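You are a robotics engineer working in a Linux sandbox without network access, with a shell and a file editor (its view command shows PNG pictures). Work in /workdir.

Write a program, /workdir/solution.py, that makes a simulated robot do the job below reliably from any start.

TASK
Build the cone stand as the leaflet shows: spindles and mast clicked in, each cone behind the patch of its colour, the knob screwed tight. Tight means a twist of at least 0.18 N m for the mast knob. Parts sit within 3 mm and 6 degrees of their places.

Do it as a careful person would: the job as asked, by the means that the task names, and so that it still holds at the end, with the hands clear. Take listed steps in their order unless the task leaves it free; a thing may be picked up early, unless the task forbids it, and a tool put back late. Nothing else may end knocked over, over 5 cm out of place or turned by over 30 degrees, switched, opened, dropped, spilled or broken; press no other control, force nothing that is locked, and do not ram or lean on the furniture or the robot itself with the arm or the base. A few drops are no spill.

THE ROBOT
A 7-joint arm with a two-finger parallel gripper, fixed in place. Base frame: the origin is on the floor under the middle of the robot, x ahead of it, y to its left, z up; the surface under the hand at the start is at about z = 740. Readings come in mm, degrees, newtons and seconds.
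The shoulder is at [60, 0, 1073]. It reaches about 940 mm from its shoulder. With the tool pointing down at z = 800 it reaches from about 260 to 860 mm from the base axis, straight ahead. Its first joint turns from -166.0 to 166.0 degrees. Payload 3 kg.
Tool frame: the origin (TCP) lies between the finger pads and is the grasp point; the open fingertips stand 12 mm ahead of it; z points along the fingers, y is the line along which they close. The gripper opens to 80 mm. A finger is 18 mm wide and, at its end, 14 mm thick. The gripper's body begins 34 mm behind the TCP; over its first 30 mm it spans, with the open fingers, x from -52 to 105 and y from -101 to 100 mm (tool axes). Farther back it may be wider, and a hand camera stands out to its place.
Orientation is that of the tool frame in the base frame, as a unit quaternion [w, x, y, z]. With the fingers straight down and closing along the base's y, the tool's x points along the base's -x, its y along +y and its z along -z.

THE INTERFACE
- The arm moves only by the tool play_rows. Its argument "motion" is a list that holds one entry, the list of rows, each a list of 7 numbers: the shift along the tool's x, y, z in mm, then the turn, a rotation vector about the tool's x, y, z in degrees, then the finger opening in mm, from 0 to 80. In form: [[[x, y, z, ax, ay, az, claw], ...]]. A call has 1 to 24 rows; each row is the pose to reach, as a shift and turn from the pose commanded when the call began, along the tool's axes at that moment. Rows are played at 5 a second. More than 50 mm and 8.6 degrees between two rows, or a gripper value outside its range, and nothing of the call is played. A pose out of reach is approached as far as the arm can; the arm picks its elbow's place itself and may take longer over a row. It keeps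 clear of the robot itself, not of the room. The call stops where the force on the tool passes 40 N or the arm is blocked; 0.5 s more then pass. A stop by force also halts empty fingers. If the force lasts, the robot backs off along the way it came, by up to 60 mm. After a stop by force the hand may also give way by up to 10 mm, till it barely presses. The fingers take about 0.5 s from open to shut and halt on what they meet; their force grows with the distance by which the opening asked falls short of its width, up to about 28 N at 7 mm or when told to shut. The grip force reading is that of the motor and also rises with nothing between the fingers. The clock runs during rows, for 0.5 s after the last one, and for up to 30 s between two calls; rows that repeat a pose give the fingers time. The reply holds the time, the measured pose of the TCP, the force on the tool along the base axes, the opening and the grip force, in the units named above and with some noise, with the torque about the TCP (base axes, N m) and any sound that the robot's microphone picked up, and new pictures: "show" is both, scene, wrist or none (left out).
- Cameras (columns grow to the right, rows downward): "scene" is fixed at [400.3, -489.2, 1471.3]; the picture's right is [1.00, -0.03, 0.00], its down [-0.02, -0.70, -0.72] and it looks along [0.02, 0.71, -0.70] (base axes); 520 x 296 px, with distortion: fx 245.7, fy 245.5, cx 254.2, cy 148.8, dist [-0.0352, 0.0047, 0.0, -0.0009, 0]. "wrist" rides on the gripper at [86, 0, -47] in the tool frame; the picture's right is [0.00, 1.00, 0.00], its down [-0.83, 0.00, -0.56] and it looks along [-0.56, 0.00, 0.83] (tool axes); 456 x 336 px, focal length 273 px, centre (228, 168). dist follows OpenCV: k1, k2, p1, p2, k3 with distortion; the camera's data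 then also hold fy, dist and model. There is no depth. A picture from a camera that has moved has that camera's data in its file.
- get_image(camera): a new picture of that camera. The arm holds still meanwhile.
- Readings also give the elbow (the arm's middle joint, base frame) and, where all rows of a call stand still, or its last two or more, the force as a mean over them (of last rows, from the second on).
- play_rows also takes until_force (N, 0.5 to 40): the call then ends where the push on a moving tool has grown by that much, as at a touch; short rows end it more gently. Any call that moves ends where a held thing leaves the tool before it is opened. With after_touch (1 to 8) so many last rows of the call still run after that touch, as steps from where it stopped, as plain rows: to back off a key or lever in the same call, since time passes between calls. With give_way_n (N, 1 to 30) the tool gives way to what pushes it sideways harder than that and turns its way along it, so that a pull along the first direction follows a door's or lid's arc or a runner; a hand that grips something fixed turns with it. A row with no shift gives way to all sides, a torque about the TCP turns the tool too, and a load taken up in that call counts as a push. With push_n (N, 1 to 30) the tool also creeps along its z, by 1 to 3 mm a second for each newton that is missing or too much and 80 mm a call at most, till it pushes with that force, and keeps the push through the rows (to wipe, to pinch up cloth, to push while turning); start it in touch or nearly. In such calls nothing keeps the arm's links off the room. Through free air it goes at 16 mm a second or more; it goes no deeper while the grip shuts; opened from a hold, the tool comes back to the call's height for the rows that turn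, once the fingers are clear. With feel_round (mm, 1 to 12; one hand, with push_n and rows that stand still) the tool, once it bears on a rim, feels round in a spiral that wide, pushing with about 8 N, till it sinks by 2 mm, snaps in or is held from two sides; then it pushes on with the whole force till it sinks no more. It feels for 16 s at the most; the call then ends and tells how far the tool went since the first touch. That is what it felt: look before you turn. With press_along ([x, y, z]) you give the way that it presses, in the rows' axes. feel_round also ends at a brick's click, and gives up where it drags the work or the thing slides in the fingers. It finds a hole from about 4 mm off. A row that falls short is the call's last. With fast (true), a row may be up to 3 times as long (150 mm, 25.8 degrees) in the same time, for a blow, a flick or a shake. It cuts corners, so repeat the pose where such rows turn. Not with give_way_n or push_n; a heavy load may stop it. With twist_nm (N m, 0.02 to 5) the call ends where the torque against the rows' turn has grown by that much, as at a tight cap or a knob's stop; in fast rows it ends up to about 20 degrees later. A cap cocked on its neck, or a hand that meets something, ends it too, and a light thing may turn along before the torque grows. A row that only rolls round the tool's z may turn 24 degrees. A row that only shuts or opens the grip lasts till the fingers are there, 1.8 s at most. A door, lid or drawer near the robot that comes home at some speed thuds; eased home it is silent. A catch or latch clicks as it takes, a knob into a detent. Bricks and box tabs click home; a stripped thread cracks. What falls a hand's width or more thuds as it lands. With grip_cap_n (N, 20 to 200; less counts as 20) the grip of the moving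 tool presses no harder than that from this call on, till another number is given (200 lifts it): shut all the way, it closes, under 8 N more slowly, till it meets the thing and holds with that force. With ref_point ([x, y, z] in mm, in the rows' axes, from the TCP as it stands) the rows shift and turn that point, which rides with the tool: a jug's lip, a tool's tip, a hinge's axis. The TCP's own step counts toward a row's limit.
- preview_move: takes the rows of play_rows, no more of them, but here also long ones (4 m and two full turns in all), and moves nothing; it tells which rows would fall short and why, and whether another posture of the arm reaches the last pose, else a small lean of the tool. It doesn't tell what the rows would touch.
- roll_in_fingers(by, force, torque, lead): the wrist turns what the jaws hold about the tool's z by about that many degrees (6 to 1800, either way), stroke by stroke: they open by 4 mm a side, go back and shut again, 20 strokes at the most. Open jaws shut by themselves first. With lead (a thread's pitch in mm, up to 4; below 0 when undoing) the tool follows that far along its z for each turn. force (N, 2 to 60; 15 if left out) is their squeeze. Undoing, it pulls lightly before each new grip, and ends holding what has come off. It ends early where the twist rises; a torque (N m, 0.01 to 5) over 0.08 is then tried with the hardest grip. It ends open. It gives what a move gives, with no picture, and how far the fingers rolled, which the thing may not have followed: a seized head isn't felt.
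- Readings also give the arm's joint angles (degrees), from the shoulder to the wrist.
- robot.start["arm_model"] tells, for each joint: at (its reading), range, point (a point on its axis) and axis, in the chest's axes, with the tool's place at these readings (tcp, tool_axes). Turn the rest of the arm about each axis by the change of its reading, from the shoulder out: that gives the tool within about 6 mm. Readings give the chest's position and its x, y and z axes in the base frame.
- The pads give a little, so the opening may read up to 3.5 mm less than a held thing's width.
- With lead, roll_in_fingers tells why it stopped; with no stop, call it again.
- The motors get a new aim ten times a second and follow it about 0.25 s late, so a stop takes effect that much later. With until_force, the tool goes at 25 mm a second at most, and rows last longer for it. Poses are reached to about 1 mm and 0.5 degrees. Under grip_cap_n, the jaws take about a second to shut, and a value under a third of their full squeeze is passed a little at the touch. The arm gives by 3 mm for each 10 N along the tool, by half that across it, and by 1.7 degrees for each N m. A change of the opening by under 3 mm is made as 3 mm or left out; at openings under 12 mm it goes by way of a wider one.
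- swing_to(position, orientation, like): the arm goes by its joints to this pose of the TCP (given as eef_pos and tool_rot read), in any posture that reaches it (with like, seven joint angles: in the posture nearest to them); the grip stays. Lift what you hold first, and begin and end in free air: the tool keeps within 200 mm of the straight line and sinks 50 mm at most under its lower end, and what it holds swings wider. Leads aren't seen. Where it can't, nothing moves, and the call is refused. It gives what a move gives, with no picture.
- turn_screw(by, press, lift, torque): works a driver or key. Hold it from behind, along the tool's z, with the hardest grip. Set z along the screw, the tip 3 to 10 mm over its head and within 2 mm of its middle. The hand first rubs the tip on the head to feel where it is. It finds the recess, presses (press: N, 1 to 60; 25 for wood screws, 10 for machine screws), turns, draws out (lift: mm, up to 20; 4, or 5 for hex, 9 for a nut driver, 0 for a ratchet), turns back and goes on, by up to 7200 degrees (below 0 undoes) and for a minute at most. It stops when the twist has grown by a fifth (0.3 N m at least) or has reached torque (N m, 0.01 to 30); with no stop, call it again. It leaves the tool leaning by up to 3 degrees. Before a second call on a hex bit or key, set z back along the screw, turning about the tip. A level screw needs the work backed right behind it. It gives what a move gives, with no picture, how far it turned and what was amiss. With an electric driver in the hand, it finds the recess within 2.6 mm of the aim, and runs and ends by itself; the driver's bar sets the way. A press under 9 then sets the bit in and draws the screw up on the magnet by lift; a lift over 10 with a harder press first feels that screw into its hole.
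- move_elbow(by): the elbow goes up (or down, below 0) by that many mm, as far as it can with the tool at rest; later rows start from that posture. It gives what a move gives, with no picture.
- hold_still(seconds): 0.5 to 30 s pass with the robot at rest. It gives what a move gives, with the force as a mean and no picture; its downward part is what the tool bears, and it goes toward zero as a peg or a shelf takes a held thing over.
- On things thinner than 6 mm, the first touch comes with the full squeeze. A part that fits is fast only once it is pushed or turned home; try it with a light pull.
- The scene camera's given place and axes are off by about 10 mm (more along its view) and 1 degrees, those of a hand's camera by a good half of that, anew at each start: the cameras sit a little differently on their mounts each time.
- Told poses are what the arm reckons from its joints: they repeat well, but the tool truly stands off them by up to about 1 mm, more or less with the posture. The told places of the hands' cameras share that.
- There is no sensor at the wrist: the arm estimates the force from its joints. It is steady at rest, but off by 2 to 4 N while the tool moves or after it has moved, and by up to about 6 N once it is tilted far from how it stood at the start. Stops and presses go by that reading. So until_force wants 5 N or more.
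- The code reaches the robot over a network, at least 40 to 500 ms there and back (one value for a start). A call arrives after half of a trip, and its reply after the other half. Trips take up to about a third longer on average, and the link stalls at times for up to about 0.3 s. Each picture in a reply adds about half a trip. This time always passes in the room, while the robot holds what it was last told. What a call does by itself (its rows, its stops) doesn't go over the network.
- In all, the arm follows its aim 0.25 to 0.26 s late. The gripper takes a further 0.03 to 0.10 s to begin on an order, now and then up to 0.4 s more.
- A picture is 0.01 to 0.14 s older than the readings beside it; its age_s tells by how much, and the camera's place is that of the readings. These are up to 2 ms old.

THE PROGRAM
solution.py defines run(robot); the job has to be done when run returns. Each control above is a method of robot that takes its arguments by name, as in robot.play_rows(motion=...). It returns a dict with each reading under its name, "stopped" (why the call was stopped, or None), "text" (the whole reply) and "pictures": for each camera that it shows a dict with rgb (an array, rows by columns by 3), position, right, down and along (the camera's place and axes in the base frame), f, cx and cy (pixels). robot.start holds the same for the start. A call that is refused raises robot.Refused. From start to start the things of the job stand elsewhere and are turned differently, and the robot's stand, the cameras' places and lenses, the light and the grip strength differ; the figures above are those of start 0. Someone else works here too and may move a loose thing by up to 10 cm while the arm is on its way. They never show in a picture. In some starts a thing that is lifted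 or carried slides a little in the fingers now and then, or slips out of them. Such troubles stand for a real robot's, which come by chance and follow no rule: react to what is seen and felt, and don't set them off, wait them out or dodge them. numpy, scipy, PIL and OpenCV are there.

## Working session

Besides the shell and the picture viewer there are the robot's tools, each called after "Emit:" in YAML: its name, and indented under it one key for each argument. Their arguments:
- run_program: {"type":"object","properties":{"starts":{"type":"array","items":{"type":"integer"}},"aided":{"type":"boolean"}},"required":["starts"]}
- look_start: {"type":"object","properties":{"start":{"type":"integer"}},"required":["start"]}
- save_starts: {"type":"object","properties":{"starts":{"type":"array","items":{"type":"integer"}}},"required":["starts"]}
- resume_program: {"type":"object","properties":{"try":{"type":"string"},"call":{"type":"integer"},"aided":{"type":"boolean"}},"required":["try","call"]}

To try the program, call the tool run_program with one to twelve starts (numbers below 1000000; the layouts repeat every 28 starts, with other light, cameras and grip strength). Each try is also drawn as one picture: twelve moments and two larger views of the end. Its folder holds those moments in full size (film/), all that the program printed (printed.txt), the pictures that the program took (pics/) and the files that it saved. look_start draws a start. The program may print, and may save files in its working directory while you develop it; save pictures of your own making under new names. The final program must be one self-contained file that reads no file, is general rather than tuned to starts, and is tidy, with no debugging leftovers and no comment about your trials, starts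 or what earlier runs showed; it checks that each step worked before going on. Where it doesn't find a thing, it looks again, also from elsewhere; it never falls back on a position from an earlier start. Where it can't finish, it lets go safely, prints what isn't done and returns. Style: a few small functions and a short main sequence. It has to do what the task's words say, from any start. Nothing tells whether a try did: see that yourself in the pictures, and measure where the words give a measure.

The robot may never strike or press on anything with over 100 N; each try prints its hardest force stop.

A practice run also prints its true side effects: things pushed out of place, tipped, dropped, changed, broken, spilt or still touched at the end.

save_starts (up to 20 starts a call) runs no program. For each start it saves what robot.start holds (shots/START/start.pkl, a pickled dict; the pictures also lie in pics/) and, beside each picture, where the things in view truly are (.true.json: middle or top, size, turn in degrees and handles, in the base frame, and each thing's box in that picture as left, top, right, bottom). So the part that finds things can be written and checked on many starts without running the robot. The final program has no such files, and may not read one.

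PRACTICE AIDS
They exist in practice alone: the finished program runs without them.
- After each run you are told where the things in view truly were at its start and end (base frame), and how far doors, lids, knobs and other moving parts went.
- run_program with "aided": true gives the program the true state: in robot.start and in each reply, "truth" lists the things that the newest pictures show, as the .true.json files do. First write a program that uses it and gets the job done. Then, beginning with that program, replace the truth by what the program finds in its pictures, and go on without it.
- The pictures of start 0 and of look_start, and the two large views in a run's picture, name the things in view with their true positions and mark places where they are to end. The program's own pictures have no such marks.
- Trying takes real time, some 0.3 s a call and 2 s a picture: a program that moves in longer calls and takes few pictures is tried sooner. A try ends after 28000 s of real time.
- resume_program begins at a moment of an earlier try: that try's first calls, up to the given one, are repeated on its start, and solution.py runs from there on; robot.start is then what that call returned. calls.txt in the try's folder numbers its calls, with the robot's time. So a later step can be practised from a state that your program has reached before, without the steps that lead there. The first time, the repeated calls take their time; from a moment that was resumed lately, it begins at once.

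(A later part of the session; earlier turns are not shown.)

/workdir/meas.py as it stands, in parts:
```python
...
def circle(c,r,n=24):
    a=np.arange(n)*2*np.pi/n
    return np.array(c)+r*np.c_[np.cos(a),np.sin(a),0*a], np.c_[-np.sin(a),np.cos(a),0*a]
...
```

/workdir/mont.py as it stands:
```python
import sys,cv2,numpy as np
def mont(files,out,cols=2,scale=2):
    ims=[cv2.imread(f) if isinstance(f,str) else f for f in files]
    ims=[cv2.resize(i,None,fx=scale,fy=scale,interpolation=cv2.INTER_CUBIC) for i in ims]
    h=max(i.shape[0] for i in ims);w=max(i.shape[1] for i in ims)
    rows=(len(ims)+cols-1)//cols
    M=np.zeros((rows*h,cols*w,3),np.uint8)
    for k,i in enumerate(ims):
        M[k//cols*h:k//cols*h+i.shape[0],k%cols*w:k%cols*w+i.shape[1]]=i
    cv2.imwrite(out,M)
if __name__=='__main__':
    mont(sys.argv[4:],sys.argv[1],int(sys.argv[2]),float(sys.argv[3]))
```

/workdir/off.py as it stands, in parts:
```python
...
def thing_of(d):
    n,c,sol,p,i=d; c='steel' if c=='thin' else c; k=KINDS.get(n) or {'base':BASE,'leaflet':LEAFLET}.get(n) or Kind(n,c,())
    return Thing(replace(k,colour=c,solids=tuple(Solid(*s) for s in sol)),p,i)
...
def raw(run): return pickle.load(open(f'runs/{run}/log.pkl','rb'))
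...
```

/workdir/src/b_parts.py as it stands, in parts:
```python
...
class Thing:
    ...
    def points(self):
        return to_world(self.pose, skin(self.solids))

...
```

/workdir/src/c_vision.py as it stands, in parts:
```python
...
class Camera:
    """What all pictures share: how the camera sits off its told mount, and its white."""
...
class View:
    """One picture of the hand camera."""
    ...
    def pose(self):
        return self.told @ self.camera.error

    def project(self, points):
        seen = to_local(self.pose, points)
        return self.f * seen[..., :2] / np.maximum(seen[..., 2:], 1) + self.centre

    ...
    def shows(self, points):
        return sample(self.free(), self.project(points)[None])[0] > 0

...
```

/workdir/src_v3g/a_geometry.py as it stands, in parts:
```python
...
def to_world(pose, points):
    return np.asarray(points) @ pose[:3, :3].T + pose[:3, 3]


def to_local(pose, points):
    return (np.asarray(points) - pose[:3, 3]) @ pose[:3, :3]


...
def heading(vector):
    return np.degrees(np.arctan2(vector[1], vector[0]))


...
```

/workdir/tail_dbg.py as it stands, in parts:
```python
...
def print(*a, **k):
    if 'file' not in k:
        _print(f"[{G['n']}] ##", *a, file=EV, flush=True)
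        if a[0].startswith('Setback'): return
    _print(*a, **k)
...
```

View /workdir/v/a.png

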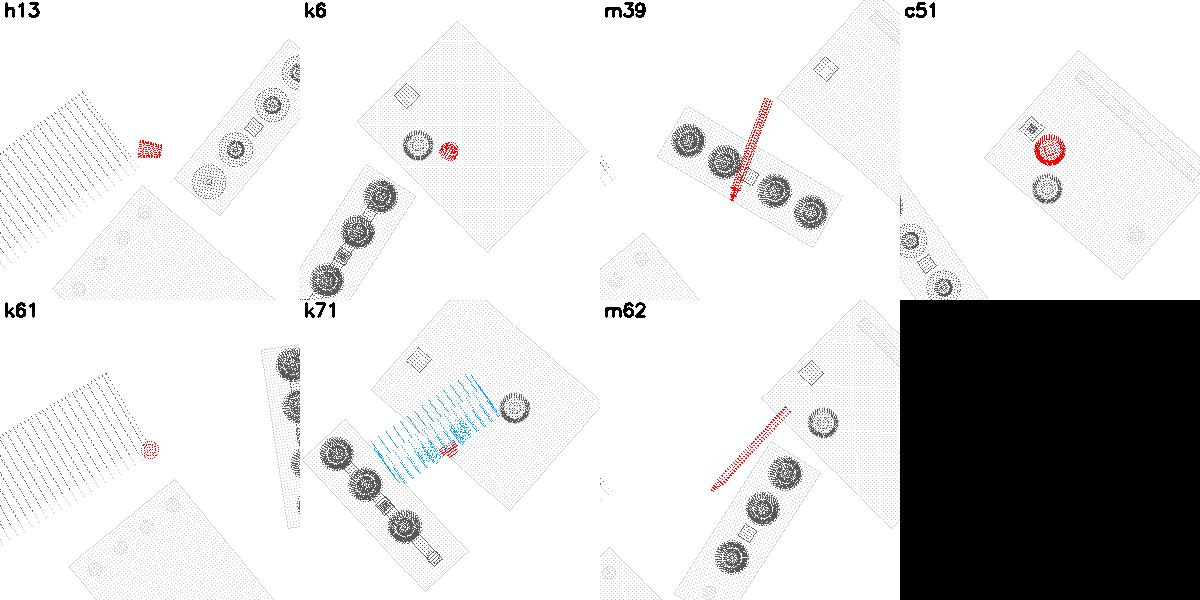

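```bash
cd /workdir; export OMP_NUM_THREADS=1; cat > t82.py <<'P'
from off import *
ims=[]
for a in sys.argv[1:]:
    run,ks=a.split(':'); L=raw(run)
    for k in map(int,ks.split(',')):
        d=L[k]; cam=Camera(); cam.error=d['error']; v=View(d['pic'],cam,d['tool'],d['gap']); im=v.rgb[:,:,::-1].copy()
        t=[thing_of(t) for t in L[max(k,25)]['things'] if t[0]=='leaflet'][0]; P=t.points(); P=P[to_local(v.pose,P)[:,2]>20]
        for u in v.project(P): cv2.circle(im,(int(u[0]),int(u[1])),0,(0,0,255),-1)
        cv2.putText(im,f'{run[-2:]}:{k}',(4,16),0,.6,(255,0,0),2); ims.append(im)
    print(run,t.pose[:3,3],heading(t.pose[:3,0]),[x for d in L[:23] for x in d['truth'] or [] if 'eaflet' in x['name']][:1]); del L
mont(ims,'v/a.png',4,.85)
P
python3 t82.py 025_start61:204,205,4,5 025_start71:30,31,5,6 025_start57:4,5,6,286
```

```text
025_start61 [570.25 617.49 739.71] 30.653498967060276 []
025_start71 [592.9  561.53 741.05] 37.167334021871824 []
025_start57 [478.34 660.76 740.05] 38.71721637793949 []
```

View /workdir/v/a.png

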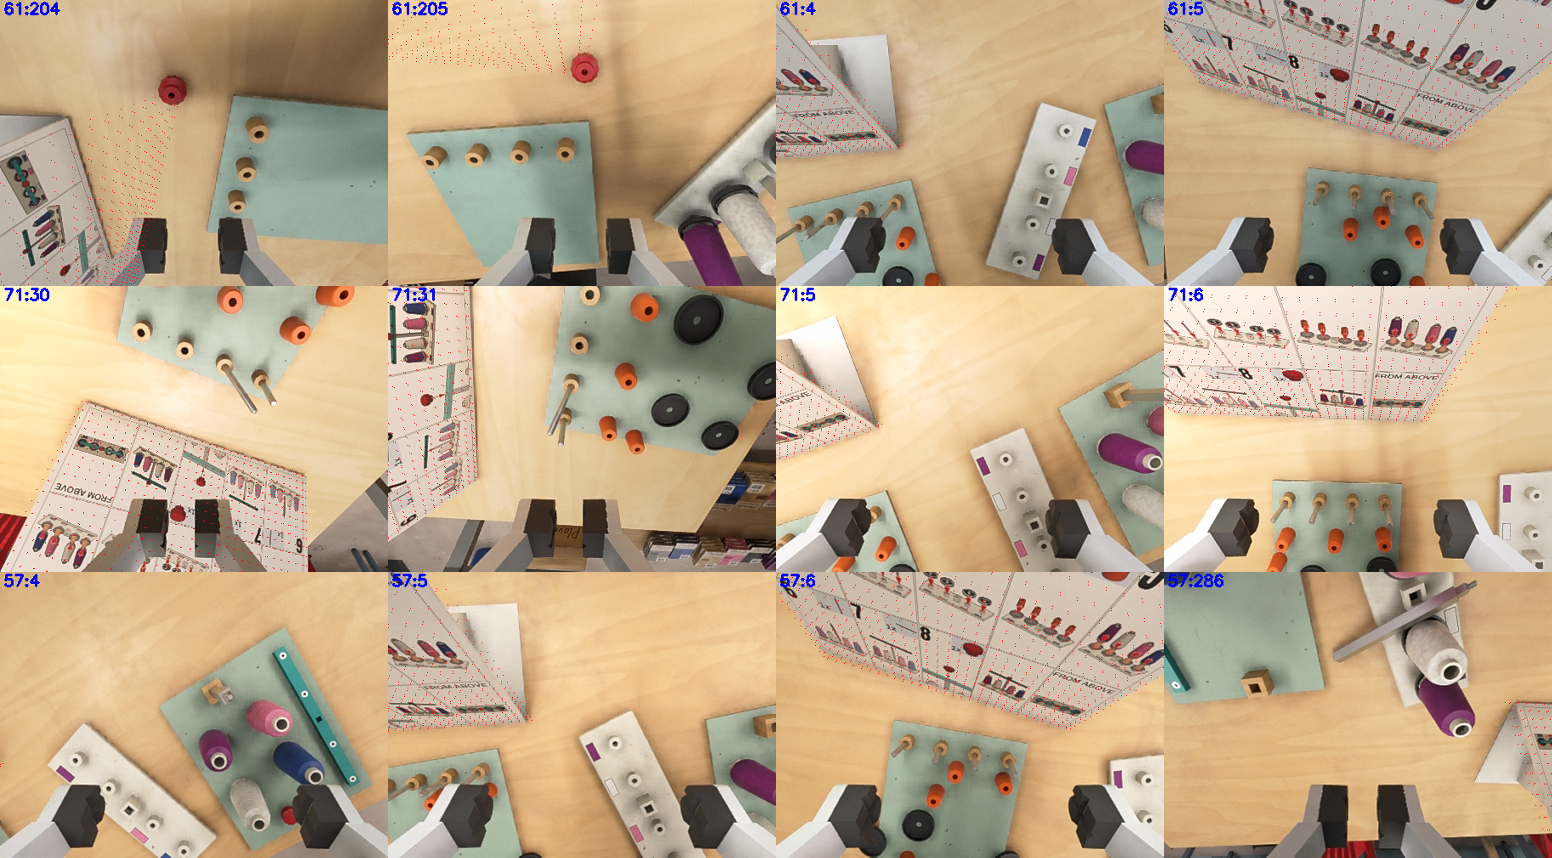

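```bash
cd /workdir; export OMP_NUM_THREADS=1; ls runs/025_start61; cat runs/025_start61/printed.txt | tail -5 | cut -c1-300; grep -n "passed its\|SPINDLE t\|PUSH" runs/025_start61/ev.txt | sed 's/  */ /g' | cut -c1-170; grep -o "#[0-9]* " runs/025_start61/ev.txt | tr -d '#\n' | cut -c1-200; python3 - <<'P'
from off import *
L=raw('025_start61'); t=[thing_of(t) for t in L[25]['things'] if t[0]=='leaflet'][0]; o=[]
for k,d in enumerate(L):
    cam=Camera(); cam.error=d['error']; v=View(d['pic'],cam,d['tool'],d['gap'])
    P=to_world(t.pose,[(0,y,z) for y in (-215,-150,-100) for z in (0,30)])
    if v.shows(P).all(): o.append((k,d['n']))
print(o)
P
```

```text
calls.txt
ev.txt
film
film.png
log.pkl
pics
printed.txt
solution.py
GAVE UP [('knob', 0)]
Stopped: too many setbacks. Not done: knob
6:[57] SPINDLE t=123.3 at[593.7 400.4 787.9] T0>0 c9.3 lean10/10 r667/11>794/24 s549/677 d0 tw0 q3=-35.9
15:[92] SPINDLE t=242.8 at[593.5 401.2 787.7] T0>0 c9.3 lean10/10 r668/1>793/24 s549/676 d0 tw0 q3=27.3
23:[127] SPINDLE t=333.7 at[558.2 443.9 787.9] T0>0 c10.6 lean10/10 r667/12>793/24 s550/676 d0 tw0 q3=35.7
33:[162] SPINDLE t=426.5 at[522.7 487.1 788. ] T0>0 c12.0 lean10/10 r672/7>794/24 s554/677 d0 tw0 q3=14.9
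44:[212] SPINDLE t=556.1 at[487.3 530.5 787.9] T0>0 c13.4 lean10/10 r681/5>793/24 s563/677 d0 tw0 q3=15.6
53:[235] SPINDLE t=614.9 at[653. 355.7 743.7] T90>0 c16.5 lean10/80 r700/109>719/113 s634/615 d0 tw0 q3=-9.8
62:[265] SPINDLE t=680.5 at[602.2 423. 751.6] T90>90 c23.2 lean0/0 r698/-33>460/76 s619/387 d0 tw0 q3=-46.5
72:[293] SPINDLE t=786.6 at[377.3 330.8 751.8] T90>0 c18.6 lean15/75 r453/81>624/111 s376/527 d0 tw0 q3=-3.6
74:[299] stopped in row 3: the force on the tool passed its limit at [393.2, 307.5, 762.0] F [0.4, -0.8, 2.0] gap 18.6
84:[319] SPINDLE t=848.3 at[652.7 440.3 743.6] T90>90 c15.2 lean0/0 r724/-19>442/56 s645/369 d0 tw40 q3=-67.0
95:[350] SPINDLE t=957.0 at[374.2 340.8 750.5] T90>0 c18.3 lean0/90 r447/56>557/-97 s374/537 d0 tw0 q3=-6.4
0 0 16 16 20 21  25 25 29 30  34 34 38 39  43 43 43 47 48  52 52 52 52 56 60 61 62 62 63 64 65 66 67 68 69 70 74 74 75 76 77 77 78 79 80 81 85 85 86 87 88 93 94  98 98 102 103 104 104 105 106 107 107 
[(4, 17), (5, 20), (8, 28), (15, 45), (18, 53), (22, 73), (23, 75), (24, 78), (26, 85), (27, 87), (28, 90), (32, 109), (33, 112), (36, 121), (37, 124), (39, 131), (40, 144), (41, 147), (42, 149), (44, 155), (45, 158), (46, 160), (47, 162), (49, 179), (50, 181), (51, 184), (53, 190), (54, 192), (55, 195), (57, 202), (58, 205), (59, 209), (60, 212), (65, 246), (68, 269), (71, 287), (72, 289), (82, 343), (83, 346), (88, 371), (89, 389), (91, 395), (92, 397), (148, 774), (164, 862), (175, 922), (176, 929), (192, 1030), (193, 1037), (203, 1067), (204, 1069), (205, 1072), (207, 1081), (208, 1083), (209, 1085), (211, 1092), (212, 1095), (213, 1098), (215, 1106), (216, 1108), (217, 1110), (219, 1117), (220, 1120), (221, 1123), (223, 1132), (224, 1135), (225, 1138), (227, 1145), (228, 1147), (229, 1150), (231, 1159), (232, 1161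), (233, 1163), (237, 1177), (238, 1180), (242, 1193), (243, 1195), (249, 1214), (250, 1216), (253, 1226), (265, 1268), (266, 1271), (270, 1284), (277, 1305), (278, 1308), (281, 1318), (293, 1360), (294, 1363), (298, 1376), (305, 1397), (306, 1400), (309, 1409)]
```

```bash
cd /workdir; export OMP_NUM_THREADS=1; python3 t82.py 025_start61:22,28,47,60,65,68,72,83,89,92,148,176; sed -n '53,100p' runs/025_start61/ev.txt | sed 's/  */ /g; s/stopped in row//; s/; the commanded pose now lies on the//' | cut -c1-150 | grep -v "confirm base\|hand #"
```

```text
025_start61 [570.25 617.49 739.71] 30.653498967060276 []
[235] SPINDLE t=614.9 at[653. 355.7 743.7] T90>0 c16.5 lean10/80 r700/109>719/113 s634/615 d0 tw0 q3=-9.8
[238] confirm spindle #64 q0.90 [-3. 2.8 0.3] true[-47. 64.5 8.1] T90
[246] gap 6.6
[260] in True [0.6 0. 1.1] [-0.3, 2.7, 4.8]
[261] None snap [751.9, 198.5, 821.1] F [-0.7, 1.8, 16.1] gap 6.6
[262] push 16 {} [ 0.2 -0.2 -1.1] F after [1.9, 2.2, 4.9] clicked True
[265] shows_seated spindle #67 q0.76 [ 0.3 -0. 0.3] [-0. 0.1 0. ] true[69.3 10.6 0. ] T0
[265] SPINDLE t=680.5 at[602.2 423. 751.6] T90>90 c23.2 lean0/0 r698/-33>460/76 s619/387 d0 tw0 q3=-46.5
[266] elbow [64.9, 64.3, -46.5, 90.0, -54.0, 51.8, -48.2] [33.2, 51.7, -3.4, 88.1, -87.9, 75.5, -41.0]
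[269] confirm spindle #68 q0.88 [-3.5 0.1 -0.4] true[ 4.3 -0. 0.8] T90
[274] gap 6.6
[281]  22: touch [369.4, 341.2, 762.1] F [-0.5, 0.9, 0.3] gap 6.6
[284] elbow [-7.6, 28.0, 48.5, 140.9, -48.3, 28.3, -41.9] [41.8, 17.0, 5.1, 144.3, -4.9, 18.8, -72.5]
[293] confirm spindle #74 q0.59 [0.6 0.5 0. ] true[-0.3 -0.8 0.2] T90
[293] SPINDLE t=786.6 at[377.3 330.8 751.8] T90>0 c18.6 lean15/75 r453/81>624/111 s376/527 d0 tw0 q3=-3.6
[296] confirm spindle #75 q0.74 [-3. 3.4 -0.6] true[ 2.7 -4.2 0.9] T90
[299]  3: the force on the tool passed its limit at [393.2, 307.5, 762.0] F [0.4, -0.8, 2.0] gap 18.6
[302] gap 6.6
[314]  15: touch [658.1, 183.1, 823.1] F [-0.2, 1.5, 1.9] gap 6.6
[314] in True [0. 0.3 1.1] [-0.2, 1.5, 1.9]
[315] None snap [658.0, 183.1, 822.0] F [-1.9, 1.5, 15.9] gap 6.6
[316] push 16 {} [-0.1 -0.1 -1.1] F after [-0.5, 1.6, 4.8] clicked True
[319] shows_seated spindle #78 q0.79 [-0.4 0.1 -0.2] [-0.5 -0.5 -0. ] true[-0.4 0.6 0.4] T180
[319] SPINDLE t=848.3 at[652.7 440.3 743.6] T90>90 c15.2 lean0/0 r724/-19>442/56 s645/369 d0 tw40 q3=-67.0
[320] elbow [92.0, 74.5, -67.0, 115.2, -20.4, 32.6, -62.7] [38.0, 38.2, -5.2, 109.7, -84.1, 72.2, -33.7]
[323] confirm spindle #79 q0.87 [-1.9 2. -0.6] 
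[331] gap 6.6
[336]  22: touch [380.4, 304.1, 761.2] F [-0.7, 0.9, 0.6] gap 6.6
[339] elbow [4.8, 19.0, 33.1, 146.3, -30.9, 20.2, -33.8] [19.5, 16.7, 20.4, 147.2, -18.7, 18.0, -42.7]
[344] elbow [2.2, -15.1, 43.5, 140.5, 13.5, 51.2, 49.6] [30.3, -11.4, 16.0, 140.7, 4.2, 50.2, 56.6]
[350] confirm spindle #85 q0.61 [-1.4 8.8 -0.6] 
[350] SPINDLE t=957.0 at[374.2 340.8 750.5] T90>0 c18.3 lean0/90 r447/56>557/-97 s374/537 d0 tw0 q3=-6.4
[353] confirm spindle #86 q0.78 [-0.4 2. -0.7] 
[362] gap 6.6
[376]  8: touch [596.1, 154.9, 837.7] F [3.1, -4.6, 2.8] gap 6.6
```

View /workdir/v/a.png

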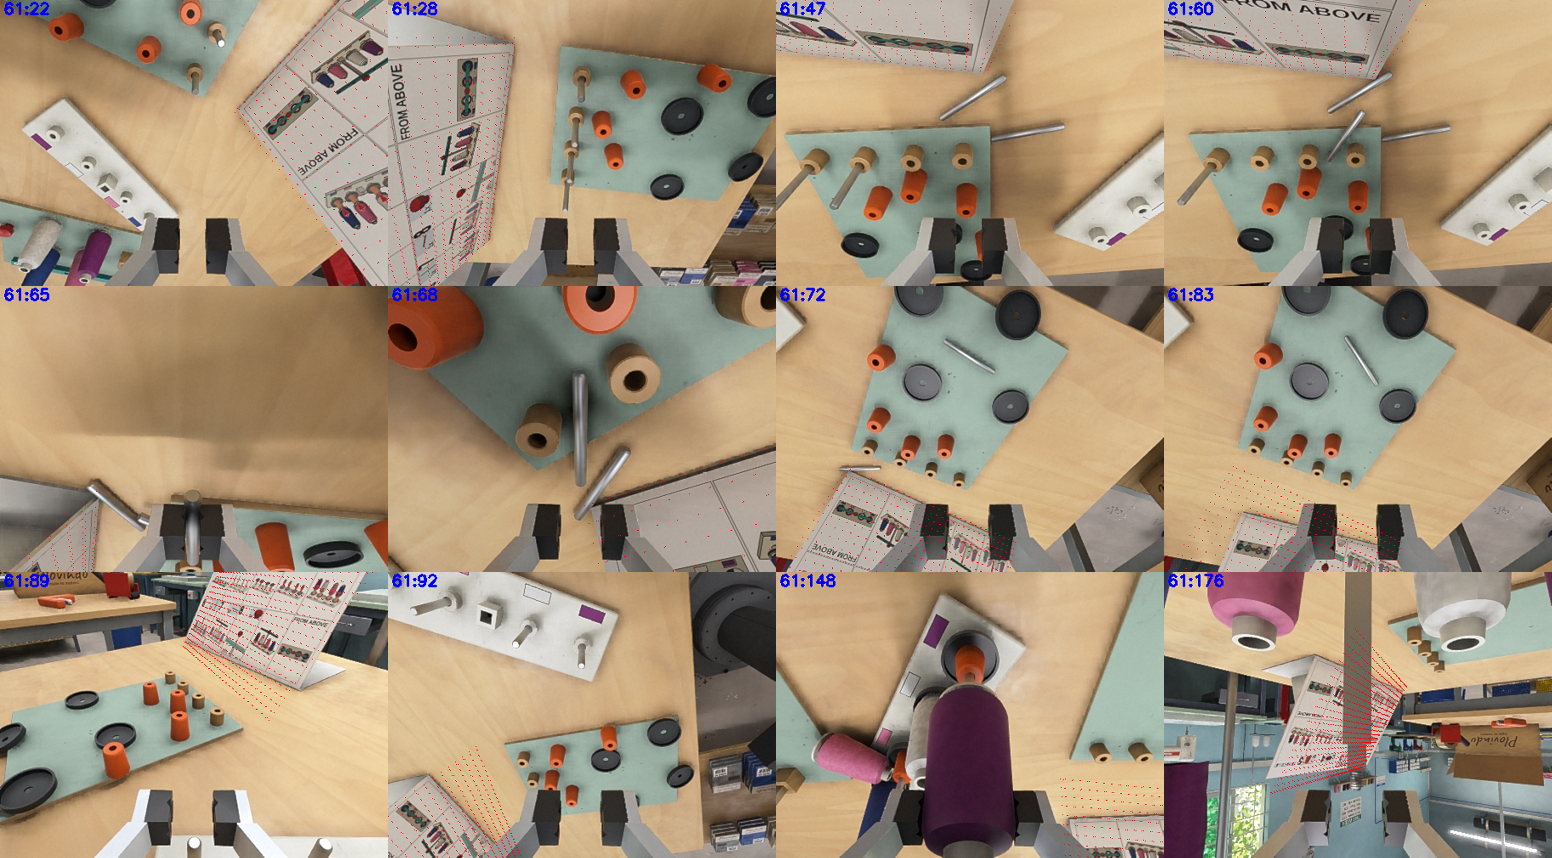

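```bash
cd /workdir && ls && wc -l src/*.py && cat build.sh
```

```text
build.sh
c1.py
cal011.pkl
cal1.npy
cases.pkl
cfg.py
ed.py
evq.sh
evs.sh
finds
g76.pkl
held.pkl
lib0.py
lib1.py
m.out
m1.out
m1.py
m2.out
m2.py
m3.py
m31.out
m4.py
m5.py
m51.out
m51b.out
m6.py
masts.pkl
meas.py
mk22.py
mkfind.py
mkrods.py
mock.py
mock2.py
mont.py
o0.txt
o1.txt
o2.txt
off.py
pics
prof
r1.out
r2.out
r3.out
rodfit.pkl
rods.pkl
rods.py
runs
scenes
shots
show.py
shw.py
slide.pkl
solution.py
sp22.pkl
src
src_v1
src_v2
src_v3a
src_v3b
src_v3c
src_v3d
src_v3e
src_v3f
src_v3g
start0
t1.py
t10.py
t11.py
t12.py
t13.py
t14.py
t15.py
t16.py
t17.py
t18.py
t19.py
t2.py
t20.py
t21.py
t22.py
t23.py
t24.py
t25.py
t26.out
t26.py
t27.py
t28.py
t29.py
t3.py
t30.py
t31.py
t32.py
t33.py
t34.py
t35.py
t36.py
t4.py
t40.py
t41.py
t42.py
t43.py
t44.py
t45.py
t5.py
t50.py
t51.py
t52.py
t53.py
t6.py
t60.py
t61.py
t62.py
t63.py
t64.py
t65.py
t66.py
t67.py
t68.py
t69.py
t7.py
t70.py
t71.py
t72.py
t73.py
t74.py
t75.py
t76.py
t77.py
t78.py
t79.py
t8.py
t80.py
t81.py
t82.py
t9.py
tab.py
tail_dbg.py
tail_drag.py
tail_drop.py
tail_prev.py
tail_reach.py
tail_survey.py
tail_x.py
trace.py
v
x_swing.py
   84 src/a_geometry.py
  180 src/b_parts.py
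  249 src/c_vision.py
  337 src/d_scene.py
  174 src/e_arm.py
  272 src/f_plan.py
  115 src/g_look.py
  233 src/h_skills.py
  112 src/i_main.py
 1756 total
#!/bin/bash
cat src/[a-z]_*.py "$@" > solution.py && python3 -m pyflakes solution.py 2>/dev/null; python3 -c "import ast;ast.parse(open('solution.py').read())"; wc -l solution.py
```

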